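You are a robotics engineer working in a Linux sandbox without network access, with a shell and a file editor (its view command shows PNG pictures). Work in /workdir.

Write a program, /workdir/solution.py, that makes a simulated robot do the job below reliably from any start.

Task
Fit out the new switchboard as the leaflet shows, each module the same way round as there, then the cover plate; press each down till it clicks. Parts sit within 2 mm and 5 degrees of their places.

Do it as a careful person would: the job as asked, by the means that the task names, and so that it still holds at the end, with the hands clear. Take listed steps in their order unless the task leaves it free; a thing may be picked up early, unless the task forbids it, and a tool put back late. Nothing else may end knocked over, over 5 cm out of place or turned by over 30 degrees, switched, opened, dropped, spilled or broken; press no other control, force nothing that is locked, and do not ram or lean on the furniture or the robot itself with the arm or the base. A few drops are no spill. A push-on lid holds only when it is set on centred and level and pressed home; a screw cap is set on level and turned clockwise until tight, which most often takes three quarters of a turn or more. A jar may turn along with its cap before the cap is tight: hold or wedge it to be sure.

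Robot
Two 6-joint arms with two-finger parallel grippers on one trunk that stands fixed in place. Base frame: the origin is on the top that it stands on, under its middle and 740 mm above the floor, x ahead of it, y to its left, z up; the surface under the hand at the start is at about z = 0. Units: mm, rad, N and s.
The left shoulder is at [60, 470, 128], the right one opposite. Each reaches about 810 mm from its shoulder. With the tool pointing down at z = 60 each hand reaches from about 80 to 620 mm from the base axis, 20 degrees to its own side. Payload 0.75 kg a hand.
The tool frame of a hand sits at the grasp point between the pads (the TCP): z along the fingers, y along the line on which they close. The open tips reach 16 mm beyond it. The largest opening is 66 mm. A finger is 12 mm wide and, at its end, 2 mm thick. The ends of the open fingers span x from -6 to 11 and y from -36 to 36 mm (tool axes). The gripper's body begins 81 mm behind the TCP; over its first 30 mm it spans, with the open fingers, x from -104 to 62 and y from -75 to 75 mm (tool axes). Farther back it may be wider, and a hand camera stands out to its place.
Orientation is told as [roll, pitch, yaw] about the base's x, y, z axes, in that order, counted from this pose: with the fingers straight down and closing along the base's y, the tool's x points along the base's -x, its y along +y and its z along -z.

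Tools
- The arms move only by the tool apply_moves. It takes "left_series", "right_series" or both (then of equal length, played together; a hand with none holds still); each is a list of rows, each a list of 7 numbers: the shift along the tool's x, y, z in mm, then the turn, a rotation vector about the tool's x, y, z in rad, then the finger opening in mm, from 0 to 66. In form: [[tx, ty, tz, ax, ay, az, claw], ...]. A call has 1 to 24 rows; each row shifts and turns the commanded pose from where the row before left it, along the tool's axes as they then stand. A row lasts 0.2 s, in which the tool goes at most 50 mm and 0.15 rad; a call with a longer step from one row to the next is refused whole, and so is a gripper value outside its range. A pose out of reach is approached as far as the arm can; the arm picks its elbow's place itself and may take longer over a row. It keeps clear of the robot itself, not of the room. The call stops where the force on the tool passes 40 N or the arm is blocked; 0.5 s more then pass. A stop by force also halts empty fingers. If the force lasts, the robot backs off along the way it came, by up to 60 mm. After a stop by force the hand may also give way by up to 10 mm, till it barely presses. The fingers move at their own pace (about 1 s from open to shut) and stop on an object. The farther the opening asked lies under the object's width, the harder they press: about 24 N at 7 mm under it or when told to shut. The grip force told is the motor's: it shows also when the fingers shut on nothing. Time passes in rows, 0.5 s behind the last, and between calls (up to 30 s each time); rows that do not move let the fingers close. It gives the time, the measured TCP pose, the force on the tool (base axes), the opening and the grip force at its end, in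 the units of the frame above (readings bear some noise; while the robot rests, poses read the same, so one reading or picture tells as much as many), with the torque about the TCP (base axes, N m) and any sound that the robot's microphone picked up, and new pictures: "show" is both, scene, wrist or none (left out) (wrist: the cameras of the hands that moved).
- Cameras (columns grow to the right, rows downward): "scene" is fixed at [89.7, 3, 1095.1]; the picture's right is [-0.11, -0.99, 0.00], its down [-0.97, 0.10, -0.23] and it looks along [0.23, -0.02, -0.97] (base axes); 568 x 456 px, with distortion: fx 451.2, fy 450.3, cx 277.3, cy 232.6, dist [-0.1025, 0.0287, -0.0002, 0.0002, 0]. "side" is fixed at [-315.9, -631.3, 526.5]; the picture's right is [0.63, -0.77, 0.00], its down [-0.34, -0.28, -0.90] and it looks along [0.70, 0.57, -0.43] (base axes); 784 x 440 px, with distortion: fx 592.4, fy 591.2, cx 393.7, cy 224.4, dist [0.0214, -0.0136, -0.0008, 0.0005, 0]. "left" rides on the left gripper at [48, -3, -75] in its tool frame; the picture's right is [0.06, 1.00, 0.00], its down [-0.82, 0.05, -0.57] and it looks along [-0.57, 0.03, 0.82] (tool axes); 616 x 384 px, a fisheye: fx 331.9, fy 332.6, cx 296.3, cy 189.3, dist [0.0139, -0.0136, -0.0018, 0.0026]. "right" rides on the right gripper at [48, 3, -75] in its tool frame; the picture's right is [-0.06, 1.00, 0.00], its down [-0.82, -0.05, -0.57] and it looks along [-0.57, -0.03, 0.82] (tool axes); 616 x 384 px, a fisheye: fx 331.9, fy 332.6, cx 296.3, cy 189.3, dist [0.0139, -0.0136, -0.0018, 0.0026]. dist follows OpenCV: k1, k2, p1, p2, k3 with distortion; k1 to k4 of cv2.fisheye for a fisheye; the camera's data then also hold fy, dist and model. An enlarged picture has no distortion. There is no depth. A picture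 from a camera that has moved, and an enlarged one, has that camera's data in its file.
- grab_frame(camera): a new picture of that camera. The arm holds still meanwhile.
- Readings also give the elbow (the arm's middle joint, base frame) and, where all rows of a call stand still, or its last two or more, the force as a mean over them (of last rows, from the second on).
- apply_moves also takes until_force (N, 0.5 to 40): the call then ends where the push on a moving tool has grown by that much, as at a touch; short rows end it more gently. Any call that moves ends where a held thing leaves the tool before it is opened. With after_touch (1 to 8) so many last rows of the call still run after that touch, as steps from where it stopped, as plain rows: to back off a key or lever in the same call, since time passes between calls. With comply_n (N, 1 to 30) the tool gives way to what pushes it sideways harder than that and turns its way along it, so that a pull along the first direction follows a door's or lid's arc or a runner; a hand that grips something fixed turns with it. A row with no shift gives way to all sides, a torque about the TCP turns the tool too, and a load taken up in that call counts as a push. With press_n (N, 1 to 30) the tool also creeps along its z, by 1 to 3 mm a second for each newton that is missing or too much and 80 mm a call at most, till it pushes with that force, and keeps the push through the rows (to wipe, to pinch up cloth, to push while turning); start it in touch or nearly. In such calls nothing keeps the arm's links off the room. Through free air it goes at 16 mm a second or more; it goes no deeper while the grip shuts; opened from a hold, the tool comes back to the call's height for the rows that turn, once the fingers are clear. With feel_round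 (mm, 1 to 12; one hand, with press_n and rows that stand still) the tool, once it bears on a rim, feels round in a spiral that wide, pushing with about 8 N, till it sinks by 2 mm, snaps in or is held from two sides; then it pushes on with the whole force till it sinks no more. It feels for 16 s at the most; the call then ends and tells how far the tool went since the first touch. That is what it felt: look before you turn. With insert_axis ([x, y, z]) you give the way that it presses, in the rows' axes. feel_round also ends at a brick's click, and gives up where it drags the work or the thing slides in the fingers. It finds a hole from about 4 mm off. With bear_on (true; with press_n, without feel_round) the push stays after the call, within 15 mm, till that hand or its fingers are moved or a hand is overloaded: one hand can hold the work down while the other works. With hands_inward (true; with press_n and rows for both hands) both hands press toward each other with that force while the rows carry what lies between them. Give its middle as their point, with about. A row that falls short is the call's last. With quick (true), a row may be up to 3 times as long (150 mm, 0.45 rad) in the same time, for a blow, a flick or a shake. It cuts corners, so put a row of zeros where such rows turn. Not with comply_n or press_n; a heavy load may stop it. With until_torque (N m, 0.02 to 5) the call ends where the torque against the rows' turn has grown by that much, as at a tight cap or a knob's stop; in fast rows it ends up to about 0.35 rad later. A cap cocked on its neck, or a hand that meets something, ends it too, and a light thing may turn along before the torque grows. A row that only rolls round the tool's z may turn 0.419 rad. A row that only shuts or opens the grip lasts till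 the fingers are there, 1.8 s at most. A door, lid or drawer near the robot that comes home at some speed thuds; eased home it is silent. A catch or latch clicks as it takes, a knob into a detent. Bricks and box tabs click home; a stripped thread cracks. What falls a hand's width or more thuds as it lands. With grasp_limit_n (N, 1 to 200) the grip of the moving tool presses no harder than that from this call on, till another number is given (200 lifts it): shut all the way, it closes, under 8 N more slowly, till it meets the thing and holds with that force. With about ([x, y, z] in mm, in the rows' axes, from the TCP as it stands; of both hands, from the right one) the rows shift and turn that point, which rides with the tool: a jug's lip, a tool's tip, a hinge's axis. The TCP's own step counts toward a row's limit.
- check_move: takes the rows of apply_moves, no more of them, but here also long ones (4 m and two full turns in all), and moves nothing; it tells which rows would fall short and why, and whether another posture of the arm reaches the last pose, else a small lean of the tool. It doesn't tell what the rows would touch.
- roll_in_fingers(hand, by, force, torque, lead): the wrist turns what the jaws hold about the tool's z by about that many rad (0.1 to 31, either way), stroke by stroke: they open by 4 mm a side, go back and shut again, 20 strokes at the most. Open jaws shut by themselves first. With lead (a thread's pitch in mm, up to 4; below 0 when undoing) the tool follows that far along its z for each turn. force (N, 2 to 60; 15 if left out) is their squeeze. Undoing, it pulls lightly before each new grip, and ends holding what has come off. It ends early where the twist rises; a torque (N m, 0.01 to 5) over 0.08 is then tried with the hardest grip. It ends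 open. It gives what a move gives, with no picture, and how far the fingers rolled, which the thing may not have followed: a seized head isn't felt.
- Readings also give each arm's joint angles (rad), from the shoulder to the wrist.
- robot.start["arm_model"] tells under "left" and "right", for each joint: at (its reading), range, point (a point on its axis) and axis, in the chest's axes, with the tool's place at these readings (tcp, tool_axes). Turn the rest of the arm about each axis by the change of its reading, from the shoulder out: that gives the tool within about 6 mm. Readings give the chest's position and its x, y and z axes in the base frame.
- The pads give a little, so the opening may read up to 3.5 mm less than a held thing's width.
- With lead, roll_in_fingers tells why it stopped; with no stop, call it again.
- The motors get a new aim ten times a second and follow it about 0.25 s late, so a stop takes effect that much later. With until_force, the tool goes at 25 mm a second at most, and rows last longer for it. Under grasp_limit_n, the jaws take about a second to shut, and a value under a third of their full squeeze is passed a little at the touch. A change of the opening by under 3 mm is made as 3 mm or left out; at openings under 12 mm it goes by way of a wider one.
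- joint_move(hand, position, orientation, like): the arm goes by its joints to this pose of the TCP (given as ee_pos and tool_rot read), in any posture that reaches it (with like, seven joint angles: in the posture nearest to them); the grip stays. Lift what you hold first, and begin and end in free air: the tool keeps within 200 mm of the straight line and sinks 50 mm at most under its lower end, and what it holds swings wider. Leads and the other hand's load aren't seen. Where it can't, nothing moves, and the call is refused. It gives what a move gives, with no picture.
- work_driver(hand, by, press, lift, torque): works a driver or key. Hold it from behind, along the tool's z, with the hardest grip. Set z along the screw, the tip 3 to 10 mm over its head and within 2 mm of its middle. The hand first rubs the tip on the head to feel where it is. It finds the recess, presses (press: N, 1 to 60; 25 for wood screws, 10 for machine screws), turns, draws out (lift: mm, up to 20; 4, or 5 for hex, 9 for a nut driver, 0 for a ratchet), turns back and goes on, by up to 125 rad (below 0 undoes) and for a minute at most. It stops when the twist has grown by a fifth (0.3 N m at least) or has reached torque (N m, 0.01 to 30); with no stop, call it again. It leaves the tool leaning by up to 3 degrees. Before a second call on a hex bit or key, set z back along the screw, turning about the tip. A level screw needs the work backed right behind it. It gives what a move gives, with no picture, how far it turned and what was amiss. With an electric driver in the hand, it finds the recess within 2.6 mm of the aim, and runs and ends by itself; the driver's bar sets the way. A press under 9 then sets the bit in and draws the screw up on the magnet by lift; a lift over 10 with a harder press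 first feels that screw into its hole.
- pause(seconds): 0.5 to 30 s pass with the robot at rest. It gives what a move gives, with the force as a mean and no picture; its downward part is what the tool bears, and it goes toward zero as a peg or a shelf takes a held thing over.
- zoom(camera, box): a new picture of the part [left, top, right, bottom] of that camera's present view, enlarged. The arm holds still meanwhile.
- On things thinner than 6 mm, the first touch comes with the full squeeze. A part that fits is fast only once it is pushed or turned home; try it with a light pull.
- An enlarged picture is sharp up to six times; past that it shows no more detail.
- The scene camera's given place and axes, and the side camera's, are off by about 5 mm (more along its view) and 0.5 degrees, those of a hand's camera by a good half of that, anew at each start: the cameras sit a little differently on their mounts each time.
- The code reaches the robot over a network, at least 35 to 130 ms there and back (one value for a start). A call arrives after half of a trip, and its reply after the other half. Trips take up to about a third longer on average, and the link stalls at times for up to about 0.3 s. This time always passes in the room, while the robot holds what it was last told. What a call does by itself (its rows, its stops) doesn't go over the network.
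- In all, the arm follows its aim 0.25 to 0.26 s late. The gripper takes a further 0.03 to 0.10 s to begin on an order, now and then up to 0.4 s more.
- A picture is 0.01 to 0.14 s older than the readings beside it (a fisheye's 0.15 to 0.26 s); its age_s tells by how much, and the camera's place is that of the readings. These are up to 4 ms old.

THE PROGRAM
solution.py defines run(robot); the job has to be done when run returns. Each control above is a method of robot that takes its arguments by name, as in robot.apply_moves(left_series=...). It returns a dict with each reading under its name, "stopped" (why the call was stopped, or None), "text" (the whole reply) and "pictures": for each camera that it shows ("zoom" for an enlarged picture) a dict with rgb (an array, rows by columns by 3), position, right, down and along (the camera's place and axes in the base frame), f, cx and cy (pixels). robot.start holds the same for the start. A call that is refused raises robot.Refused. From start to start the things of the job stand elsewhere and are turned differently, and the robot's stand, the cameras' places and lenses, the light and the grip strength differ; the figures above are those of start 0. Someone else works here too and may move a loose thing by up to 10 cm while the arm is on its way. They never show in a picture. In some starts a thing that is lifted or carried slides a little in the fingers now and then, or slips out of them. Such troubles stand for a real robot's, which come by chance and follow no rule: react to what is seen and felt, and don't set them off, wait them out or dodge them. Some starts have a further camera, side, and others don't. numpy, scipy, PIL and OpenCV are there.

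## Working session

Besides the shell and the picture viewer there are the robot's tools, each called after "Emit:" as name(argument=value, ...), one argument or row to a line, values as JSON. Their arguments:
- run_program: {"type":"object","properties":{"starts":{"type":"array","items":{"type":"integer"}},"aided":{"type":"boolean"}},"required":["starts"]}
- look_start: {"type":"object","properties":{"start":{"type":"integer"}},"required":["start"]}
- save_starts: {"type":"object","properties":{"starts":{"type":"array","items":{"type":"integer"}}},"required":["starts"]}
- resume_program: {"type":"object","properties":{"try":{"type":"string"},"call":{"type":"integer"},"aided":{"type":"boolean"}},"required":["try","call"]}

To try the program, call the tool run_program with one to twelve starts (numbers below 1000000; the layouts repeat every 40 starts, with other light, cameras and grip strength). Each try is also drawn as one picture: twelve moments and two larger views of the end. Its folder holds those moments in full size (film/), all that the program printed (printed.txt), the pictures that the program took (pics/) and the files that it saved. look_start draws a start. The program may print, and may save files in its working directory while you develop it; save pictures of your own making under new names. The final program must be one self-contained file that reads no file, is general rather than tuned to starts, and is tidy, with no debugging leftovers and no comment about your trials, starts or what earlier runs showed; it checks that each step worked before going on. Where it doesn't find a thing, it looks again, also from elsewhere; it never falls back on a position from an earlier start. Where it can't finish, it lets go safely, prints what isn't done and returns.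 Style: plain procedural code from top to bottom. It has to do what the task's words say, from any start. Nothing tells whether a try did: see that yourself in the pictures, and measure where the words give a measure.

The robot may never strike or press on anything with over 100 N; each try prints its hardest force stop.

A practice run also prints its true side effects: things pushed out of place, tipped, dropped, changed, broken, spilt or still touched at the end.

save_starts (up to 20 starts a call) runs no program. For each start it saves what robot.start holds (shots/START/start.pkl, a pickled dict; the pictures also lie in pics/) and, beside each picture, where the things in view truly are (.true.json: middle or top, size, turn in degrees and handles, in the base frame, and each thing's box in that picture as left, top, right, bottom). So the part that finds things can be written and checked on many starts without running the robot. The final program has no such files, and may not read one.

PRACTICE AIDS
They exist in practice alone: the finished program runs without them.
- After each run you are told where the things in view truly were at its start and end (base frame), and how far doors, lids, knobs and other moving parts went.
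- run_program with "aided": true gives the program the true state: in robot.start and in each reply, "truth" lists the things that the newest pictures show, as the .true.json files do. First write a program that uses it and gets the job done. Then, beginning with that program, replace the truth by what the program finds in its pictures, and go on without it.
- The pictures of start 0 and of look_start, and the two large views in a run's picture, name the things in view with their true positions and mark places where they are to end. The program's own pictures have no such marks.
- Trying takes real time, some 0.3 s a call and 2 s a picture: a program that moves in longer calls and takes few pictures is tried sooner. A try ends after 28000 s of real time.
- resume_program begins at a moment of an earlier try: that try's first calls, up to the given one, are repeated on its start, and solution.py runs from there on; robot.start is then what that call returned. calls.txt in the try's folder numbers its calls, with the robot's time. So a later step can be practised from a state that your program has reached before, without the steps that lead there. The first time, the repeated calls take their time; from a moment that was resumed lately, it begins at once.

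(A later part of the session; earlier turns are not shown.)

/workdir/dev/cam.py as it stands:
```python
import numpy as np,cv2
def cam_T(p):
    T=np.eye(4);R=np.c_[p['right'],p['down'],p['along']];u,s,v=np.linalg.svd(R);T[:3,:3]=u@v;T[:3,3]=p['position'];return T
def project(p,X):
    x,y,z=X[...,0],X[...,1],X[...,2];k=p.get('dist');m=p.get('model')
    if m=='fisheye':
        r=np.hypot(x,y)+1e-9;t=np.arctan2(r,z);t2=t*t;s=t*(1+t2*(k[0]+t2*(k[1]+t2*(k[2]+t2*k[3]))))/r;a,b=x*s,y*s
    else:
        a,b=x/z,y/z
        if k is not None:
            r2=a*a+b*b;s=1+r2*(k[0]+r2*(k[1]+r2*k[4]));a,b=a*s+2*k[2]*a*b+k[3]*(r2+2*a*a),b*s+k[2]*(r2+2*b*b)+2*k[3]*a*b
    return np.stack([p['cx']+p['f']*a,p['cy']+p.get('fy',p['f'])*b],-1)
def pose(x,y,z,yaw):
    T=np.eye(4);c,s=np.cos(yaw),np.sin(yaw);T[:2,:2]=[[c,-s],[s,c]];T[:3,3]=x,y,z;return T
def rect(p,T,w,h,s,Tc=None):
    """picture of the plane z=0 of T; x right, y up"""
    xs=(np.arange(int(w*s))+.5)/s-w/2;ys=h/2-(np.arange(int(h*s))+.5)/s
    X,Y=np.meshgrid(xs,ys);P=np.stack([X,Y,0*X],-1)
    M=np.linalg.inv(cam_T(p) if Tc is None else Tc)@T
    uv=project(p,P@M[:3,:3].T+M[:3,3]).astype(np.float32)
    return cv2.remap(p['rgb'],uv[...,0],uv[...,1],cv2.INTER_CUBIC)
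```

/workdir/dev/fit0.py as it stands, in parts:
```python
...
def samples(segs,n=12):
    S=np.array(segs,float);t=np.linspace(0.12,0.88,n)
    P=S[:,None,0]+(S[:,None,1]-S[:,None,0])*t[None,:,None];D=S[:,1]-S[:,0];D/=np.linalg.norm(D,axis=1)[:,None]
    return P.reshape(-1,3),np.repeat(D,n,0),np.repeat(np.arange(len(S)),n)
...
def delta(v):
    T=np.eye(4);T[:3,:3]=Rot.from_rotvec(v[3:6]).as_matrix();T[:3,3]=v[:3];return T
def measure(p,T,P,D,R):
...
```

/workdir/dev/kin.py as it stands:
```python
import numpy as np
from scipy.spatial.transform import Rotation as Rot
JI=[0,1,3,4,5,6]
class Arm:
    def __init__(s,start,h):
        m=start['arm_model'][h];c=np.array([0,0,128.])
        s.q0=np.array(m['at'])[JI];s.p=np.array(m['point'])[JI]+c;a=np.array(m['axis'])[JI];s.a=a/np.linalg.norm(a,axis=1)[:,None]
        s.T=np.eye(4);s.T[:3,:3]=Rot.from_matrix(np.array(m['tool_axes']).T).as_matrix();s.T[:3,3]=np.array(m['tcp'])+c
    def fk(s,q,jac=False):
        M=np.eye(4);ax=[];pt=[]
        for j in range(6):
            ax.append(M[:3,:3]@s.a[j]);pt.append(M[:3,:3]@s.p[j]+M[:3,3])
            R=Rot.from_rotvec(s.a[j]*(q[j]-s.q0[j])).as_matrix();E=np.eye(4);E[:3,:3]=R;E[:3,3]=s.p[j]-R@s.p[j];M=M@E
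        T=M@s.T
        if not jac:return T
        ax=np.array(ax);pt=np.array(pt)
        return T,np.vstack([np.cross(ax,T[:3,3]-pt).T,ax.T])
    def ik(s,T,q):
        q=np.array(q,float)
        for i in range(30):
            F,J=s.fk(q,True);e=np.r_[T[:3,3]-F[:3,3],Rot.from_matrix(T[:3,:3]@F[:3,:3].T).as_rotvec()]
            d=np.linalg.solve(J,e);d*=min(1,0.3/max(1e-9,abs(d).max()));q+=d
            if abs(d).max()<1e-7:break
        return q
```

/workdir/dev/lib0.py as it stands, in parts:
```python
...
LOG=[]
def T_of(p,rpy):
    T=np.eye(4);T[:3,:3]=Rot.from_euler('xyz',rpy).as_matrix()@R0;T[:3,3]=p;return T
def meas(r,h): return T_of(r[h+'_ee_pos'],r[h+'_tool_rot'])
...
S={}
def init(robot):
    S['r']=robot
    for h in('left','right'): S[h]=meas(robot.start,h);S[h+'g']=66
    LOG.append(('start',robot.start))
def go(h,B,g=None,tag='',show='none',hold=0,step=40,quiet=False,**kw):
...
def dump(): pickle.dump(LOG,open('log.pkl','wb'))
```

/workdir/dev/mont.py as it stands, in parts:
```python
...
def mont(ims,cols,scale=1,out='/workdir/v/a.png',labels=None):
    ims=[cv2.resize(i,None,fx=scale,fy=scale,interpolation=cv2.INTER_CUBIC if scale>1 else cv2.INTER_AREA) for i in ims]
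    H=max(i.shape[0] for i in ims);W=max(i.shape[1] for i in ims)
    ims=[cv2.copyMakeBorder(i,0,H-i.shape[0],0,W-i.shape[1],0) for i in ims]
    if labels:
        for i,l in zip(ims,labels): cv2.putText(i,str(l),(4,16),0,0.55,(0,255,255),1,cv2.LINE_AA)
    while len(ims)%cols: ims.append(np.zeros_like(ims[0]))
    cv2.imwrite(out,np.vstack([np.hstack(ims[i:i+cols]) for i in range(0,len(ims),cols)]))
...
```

View /workdir/v/a.png

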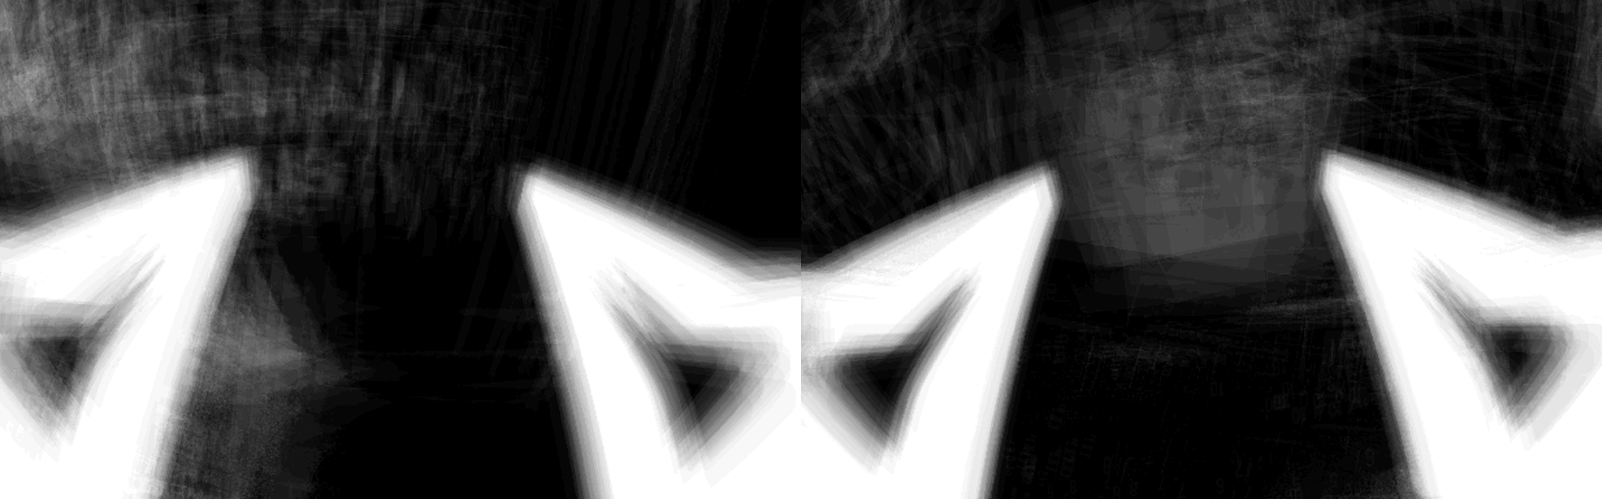

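```bash
cd /workdir; cat > /tmp/a.py <<'E'
import sys;sys.path.insert(0,'dev')
from lib0 import *;from fit0 import *;from mont import mont
from scipy.sparse import lil_matrix
MT={'left':delta(np.array([47.54,-3.04,-75.21,-0.49,-0.4616,1.4593])),'right':delta(np.array([47.64,3.09,-75.73,-0.4691,-0.498,1.5744]))}
L=pickle.load(open('runs/005_start0/log.pkl','rb'));Pq={e[0]:e[1]['pictures']['left'] for e in L[1:] if len(e)==2 and 'left' in e[1]['pictures']}
p=Pq['g66'];Ti=np.linalg.inv(MT['left'])
def both(X,g): return np.array([X*[1,-1,1]-[0,g/2,0],X+[0,g/2,0]])
def tri(a,b,x0): 
    r=least_squares(lambda X:(project(p,tf(Ti,both(X,66)))-[a,b]).ravel(),x0);print(r.x,r.fun);return r.x
A=tri((197,112.5),(413,125),[5,0,15]);B=tri((201,141),(406.5,153),[-5,0,15]);C=tri((150,290),(455,303),[-10,0,-20]);D=tri((60,154),(555,180),[15,15,-20]);A2=tri((192,113),(419,126),[5,1,15])
V=np.array([A,B,C,A2,D])
def pts(V,g):
    s=[]
    for k in(0,1):
        W=np.array([both(v,g)[k] for v in V]);s+=[(W[0],W[1]),(W[1],W[2]),(W[3],W[4])]
    return samples(s,10)
data=[]
for h in('left','right'):
    for s in range(40):
        r=pickle.load(open(f'shots/{s}/start.pkl','rb'));data.append((h,r['pictures'][h],66,len(data)))
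data+=[('left',Pq['g66'],66,0),('left',Pq['g44'],44,0),('left',Pq['g22'],22,0)]
d=np.zeros((80,6))
def Tof(h,v): return np.linalg.inv(delta(v[[0,1,2]].tolist()+[0,0,0])@MT[h]@delta([0,0,0]+v[3:].tolist()))
for it,R in enumerate((14,10,6,4,3,2,2)):
    obs=[]
    for h,q,g,k in data:
        P,Dd,G=pts(V,g);obs.append(measure(q,Tof(h,d[k]),P,Dd,R))
    def res1(i,V,v):
        h,q,g,k=data[i];o,n,ok=obs[i];return ((project(q,tf(Tof(h,v),pts(V,g)[0]))-o)*n).sum(1)*ok
    for k in range(80):
        d[k]=least_squares(lambda v:np.r_[res1(k,V,v),v[:3]/3*.3,v[3:]/0.005*.3],d[k],loss='soft_l1',f_scale=.4).x
    if it>=2:
        for rep in range(2):
            # joint Gauss-Newton step on shape and mounts
            N=15+480;H=np.zeros((N,N));b=np.zeros(N)
            for i,(h,q,g,k) in enumerate(data):
                r0=res1(i,V,d[k]);J=np.zeros((len(r0),21))
                for j in range(15):
                    W=V.copy();W.flat[j]+=1e-3;J[:,j]=(res1(i,W,d[k])-r0)/1e-3
                for j in range(6):
                    v=d[k].copy();v[j]+=1e-4;J[:,15+j]=(res1(i,V,v)-r0)/1e-4
                w=1/(1+(r0/.4)**2)/.3**2;ix=np.r_[:15,15+6*k:21+6*k];H[np.ix_(ix,ix)]+=J.T@(J*w[:,None]);b[ix]-=J.T@(w*r0)
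            pr=np.tile([1/9]*3+[1/.005**2]*3,80);H[15:,15:]+=np.diag(pr);b[15:]-=pr*d.ravel();H[:15,:15]+=np.eye(15)*5
            x=np.linalg.solve(H,b);V=V+x[:15].reshape(5,3);d+=x[15:].reshape(80,6)
    print(R,np.median([np.median(abs(res1(k,V,d[k]))) for k in range(80)]),d[:,:3].mean(0),d[:,:3].std(0),np.degrees(d[:,3:].std(0)))
print(V,d[0],d[40],d[:40,:3].mean(0),d[40:,:3].mean(0),abs(d[:,:3]).max(0));print([np.median(abs(res1(i,V,d[0]))) for i in(80,81,82)])
pickle.dump((V,d),open('/tmp/fing.pkl','wb'))
# A and B as the lines' crossings
E
time python3 /tmp/a.py
```

```text
[ 26.39 -14.38 -23.88] [ 0.   -0.14 -0.02  0.14]
[ 22.23 -15.45 -26.52] [-0.01  0.31  0.03 -0.32]
[ 17.06 -14.88 -53.7 ] [-0.25  1.84 -0.15 -1.95]
[ 34.78  -9.49 -53.28] [ 0.   -0.39 -0.04  0.43]
[ 27.21 -14.19 -26.09] [ 0.   -0.23 -0.03  0.24]
14 0.17491508772510403 [ 0.32 -0.37  0.04] [1.23 2.27 2.22] [1.5  2.26 1.29]
10 0.21710367447470721 [ 0.37 -0.34 -0.01] [1.45 2.54 2.23] [1.73 2.36 1.45]
6 0.11617978593236777 [ 0.5  -0.19 -1.85] [1.03 1.85 2.31] [0.73 1.09 1.35]
4 0.08798809053679371 [ 0.08 -0.17  0.85] [0.96 1.7  2.25] [0.62 0.85 1.3 ]
3 0.0863228904677256 [-0.01 -0.14  1.04] [0.89 1.56 2.17] [0.48 0.6  1.2 ]
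2 0.06846708390140818 [ 0.01 -0.15  0.77] [0.91 1.48 2.16] [0.42 0.5  1.09]
2 0.07089367221603667 [-0.05 -0.13  0.6 ] [0.91 1.42 2.14] [0.35 0.42 1.02]
[[ 24.73 -16.12 -28.05]
 [ 22.71 -16.15 -28.14]
 [ 16.4  -15.28 -55.89]
 [ 26.54 -15.5  -24.  ]
 [ 34.75  -9.78 -54.61]] [-0.5   0.47  0.4  -0.   -0.01 -0.  ] [-1.37 -1.04  5.98 -0.   -0.01  0.03] [-0.04  1.07  0.36] [-0.06 -1.33  0.84] [2.02 2.98 5.98]
[np.float64(0.058451657032965086), np.float64(0.0), np.float64(0.0)]
real	0m9.425s
user	0m9.153s
sys	0m0.202s
```

```bash
cd /workdir; python3 - <<'E'
s=open('/tmp/a.py').read()
s=s.replace("def tri(a,b,x0): \n    r=least_squares(lambda X:(project(p,tf(Ti,both(X,66)))-[a,b]).ravel(),x0)","def tri(a,b,x0): \n    r=least_squares(lambda X:np.r_[(project(p,tf(Ti,both(X,66)))-[a,b]).ravel(),(X[1]-x0[1])*10],x0)")
s=s.replace("[-10,0,-20]","[-10,1.5,-20]").replace("[15,15,-20]","[15,12,-20]").replace("[5,1,15]","[5,1.5,15]")
s=s.replace("d=np.zeros((80,6))","""d=np.zeros((80,6))
def fitline(i,R):
    h,q,g,k=data[i];P,Dd,G=pts(V,g);return measure(q,Tof(h,d[k]),P,Dd,R)""")
s=s.replace("obs.append(measure(q,Tof(h,d[k]),P,Dd,R))","obs.append(measure(q,Tof(h,d[k]),P,Dd,R if g==66 else max(R,10 if it<5 else 2)))")
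s=s.replace("(14,10,6,4,3,2,2)","(14,10,6,4,3,2,2,2)").replace("H[:15,:15]+=np.eye(15)*5","H[:15,:15]+=np.eye(15)*.5")
s+="""
ims=[]
for i in(0,81,82,45,17,62):
    h,q,g,k=data[i];im=q['rgb'][:,:,::-1].copy();im=(255*(im/255.)**0.6).astype(np.uint8)
    for u in project(q,tf(Tof(h,d[k]),pts(V,g)[0])): cv2.circle(im,tuple(np.round(u).astype(int)),1,(0,255,0),-1)
    ims.append(im[90:330])
mont(ims,3)
"""
open('/tmp/a.py','w').write(s)
E
python3 /tmp/a.py
```

```text
[10.22 -0.04 15.34] [-7.69 -0.23 -6.62 -0.55 -0.41]
[ 0.21 -0.04 15.84] [-8.4   0.08 -7.18 -0.9  -0.43]
[-10.35   1.43 -34.36] [-11.38   0.31 -10.16  -1.22  -0.73]
[ 23.01  11.95 -33.06] [-10.35  -0.47 -10.22  -0.58  -0.52]
[10.42  1.46 14.49] [-8.25 -0.31 -7.18 -0.53 -0.42]
14 0.19625570044504242 [ 1.48 -0.85 -1.66] [2.28 3.03 3.33] [1.54 1.72 0.73]
10 0.21001824674427302 [ 1.7  -0.95 -1.46] [2.28 3.57 3.34] [1.47 1.99 0.86]
6 0.08643902892625177 [ 0.05 -0.45 -0.7 ] [1.67 1.76 3.07] [0.57 0.71 0.8 ]
4 0.06406016003126991 [ 0.16 -0.43 -0.01] [1.88 1.75 3.  ] [0.37 0.6  0.75]
3 0.07117769778051358 [ 0.12 -0.45 -0.08] [1.99 1.76 2.97] [0.27 0.57 0.66]
2 0.0695115871693485 [ 0.05 -0.39 -0.07] [2.05 1.67 2.99] [0.23 0.46 0.58]
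2 0.06868753998817262 [ 0.07 -0.37 -0.04] [2.08 1.68 2.99] [0.22 0.42 0.52]
2 0.0693904385520949 [ 0.07 -0.33 -0.03] [2.15 1.64 2.95] [0.2  0.35 0.45]
[[  7.3    0.03  16.98]
 [ -1.45  -0.21  16.39]
 [-25.78   6.52 -51.41]
 [  6.01  -0.39  25.71]
 [ 17.9   21.64 -30.51]] [-2.06 -3.04  0.64  0.   -0.    0.  ] [-0.12 -2.24  1.31 -0.   -0.    0.  ] [-0.17 -0.4  -0.02] [ 0.32 -0.26 -0.04] [4.77 4.28 7.15]
[np.float64(0.08475948848306206), np.float64(0.10217246391696108), np.float64(0.15456922939172046)]
```

View /workdir/v/a.png

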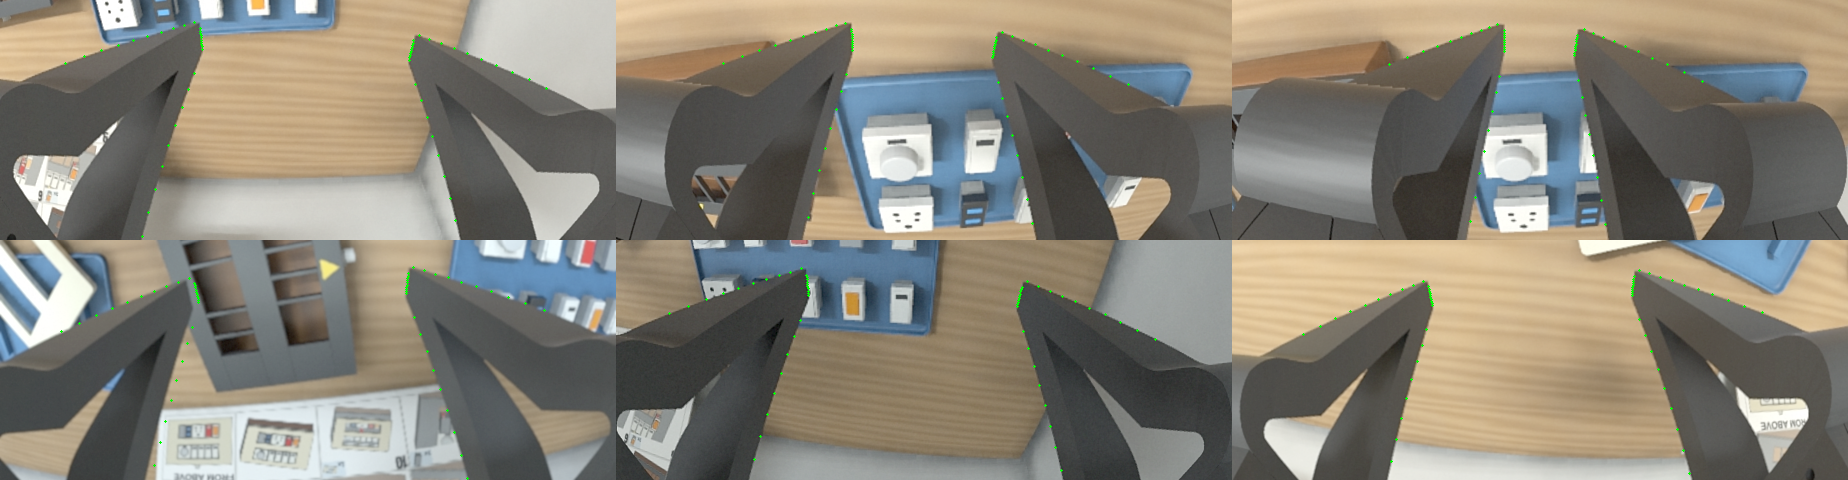

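```bash
cd /workdir
cat dev/lib0.py dev/kin.py - > solution.py <<'E'
def run(robot):
    init(robot);h='left';A=Arm(robot.start,h)
    r=go(h,T_of([300,30,120],[0,0,-np.pi/2]),tag='box',hold=2)
    qc=A.ik(S[h],np.array(r['left_joint angles'])[JI])
    def step(d,tag,hold=0):
        nonlocal qc
        qc=qc+d;r=go(h,A.fk(qc),tag=tag,quiet=True,hold=hold);LOG[-1]=LOG[-1]+(qc.copy(),)
    step(np.zeros(6),'z');step(np.zeros(6),'z',10)
    for j,a in((0,2),(1,4),(2,5),(4,5),(3,5),(5,5)):
        for sg,n in((1,6),(-1,10),(1,4)):
            for k in range(n):
                d=np.zeros(6);d[j]=sg*a*1e-3;step(d,f'j{j}')
    dump()
E
```

```text
(no output)
```

Emit:
run_program(
  starts=[0],
)

```text
start 0: the program ran to its end; ended at 104 s after 123 calls; force stops 0; side effects: none; picture: runs/007_start0/film.png
truly, at the start (base frame, mm): switchboard box middle [333.0, -13.0, 24.0], turned -88.0 degrees; white switch module middle [407.0, 405.0, 20.0], turned -87.0 degrees; white switch module middle [329.0, 239.0, 20.0], turned -87.0 degrees; white switch module middle [412.0, 299.0, 20.0], turned -87.0 degrees; white switch module middle [321.0, 400.0, 20.0], turned -87.0 degrees; fan regulator module middle [332.0, 180.0, 24.0], turned -87.0 degrees; pilot lamp module middle [409.0, 352.0, 19.0], turned -87.0 degrees; red switch module middle [326.0, 294.0, 20.0], turned -87.0 degrees; socket module middle [418.0, 184.0, 18.0], turned -87.0 degrees; charger module middle [415.0, 244.0, 18.0], turned -87.0 degrees; blank module middle [323.0, 347.0, 18.0], turned -87.0 degrees; cover plate middle [293.0, -314.0, 17.0], turned -12.0 degrees; cover tray middle [369.0, -347.0, 9.0], turned -112.0 degrees; module tray middle [369.0, 288.0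, 6.0], turned -87.0 degrees; folded yellow baby t-shirt middle [270.0, -755.0, 30.0], turned -89.0 degrees; folded yellow baby t-shirt middle [278.0, -752.0, 10.0], turned -91.0 degrees
truly, at the end (base frame, mm): switchboard box middle [333.0, -13.0, 24.0], turned -88.0 degrees; white switch module middle [407.0, 405.0, 20.0], turned -87.0 degrees; white switch module middle [329.0, 239.0, 20.0], turned -87.0 degrees; white switch module middle [412.0, 299.0, 20.0], turned -87.0 degrees; white switch module middle [321.0, 400.0, 20.0], turned -87.0 degrees; fan regulator module middle [332.0, 180.0, 24.0], turned -87.0 degrees; pilot lamp module middle [409.0, 352.0, 19.0], turned -87.0 degrees; red switch module middle [326.0, 294.0, 20.0], turned -87.0 degrees; socket module middle [418.0, 184.0, 18.0], turned -87.0 degrees; charger module middle [415.0, 244.0, 18.0], turned -87.0 degrees; blank module middle [323.0, 347.0, 18.0], turned -87.0 degrees; cover plate middle [293.0, -314.0, 17.0], turned -12.0 degrees; cover tray middle [369.0, -347.0, 9.0], turned -112.0 degrees; module tray middle [369.0, 288.0, 6.0], turned -87.0 degrees; switchboard leaflet middle [625.0, -52.0, 133.0], turned -90.0 degrees; folded yellow baby t-shirt middle [270.0, -755.0, 30.0], turned -89.0 degrees
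box t=3.8 cmd [300.  30. 120.] err [-0.7  3.4 -4.1] rot [ 0.69 -0.11  0.27] F [-6.3, 11.5, -2.3] gap 66.0
```

```bash
cd /workdir; cat > /tmp/a.py <<'E'
import sys;sys.path.insert(0,'dev')
from lib0 import *;from kin import *
L=pickle.load(open('runs/007_start0/log.pkl','rb'))
A=Arm(L[0][1],'left');rows=[]
for e in L[2:]:
    t,r,B,qc=e;q=np.array(r['left_joint angles'])[JI];M=meas(r,'left');qm=A.ik(M,q);J=A.fk(qm,True)[1].copy();J[:3]/=1000
    rows.append(np.r_[qc,q,qm,J.T@np.r_[r['left_wrist_force'],r['left_torque']]])
X=np.array(rows);q0=X[0,:6].copy()
import cv2
im=np.full((900,1500,3),255,np.uint8)
for j in range(6):
    y0=75+150*j
    cv2.line(im,(0,y0),(1500,y0),(200,200,200));[cv2.line(im,(0,y0+s*40),(1500,y0+s*40),(235,235,235)) for s in(-1,1)]
    for v,c in(((X[:,j]-q0[j])*2000,(0,0,0)),((X[:,6+j]-q0[j])*2000,(255,0,0)),((X[:,12+j]-q0[j])*2000,(0,160,0)),(X[:,18+j]*(20 if j<3 else 100),(0,0,255))):
        cv2.polylines(im,[np.c_[np.arange(len(v))*12+10,y0-v].astype(np.int32)],False,c,1,cv2.LINE_AA)
cv2.imwrite('v/a.png',im)
E
python3 /tmp/a.py
```

```text
(no output)
```

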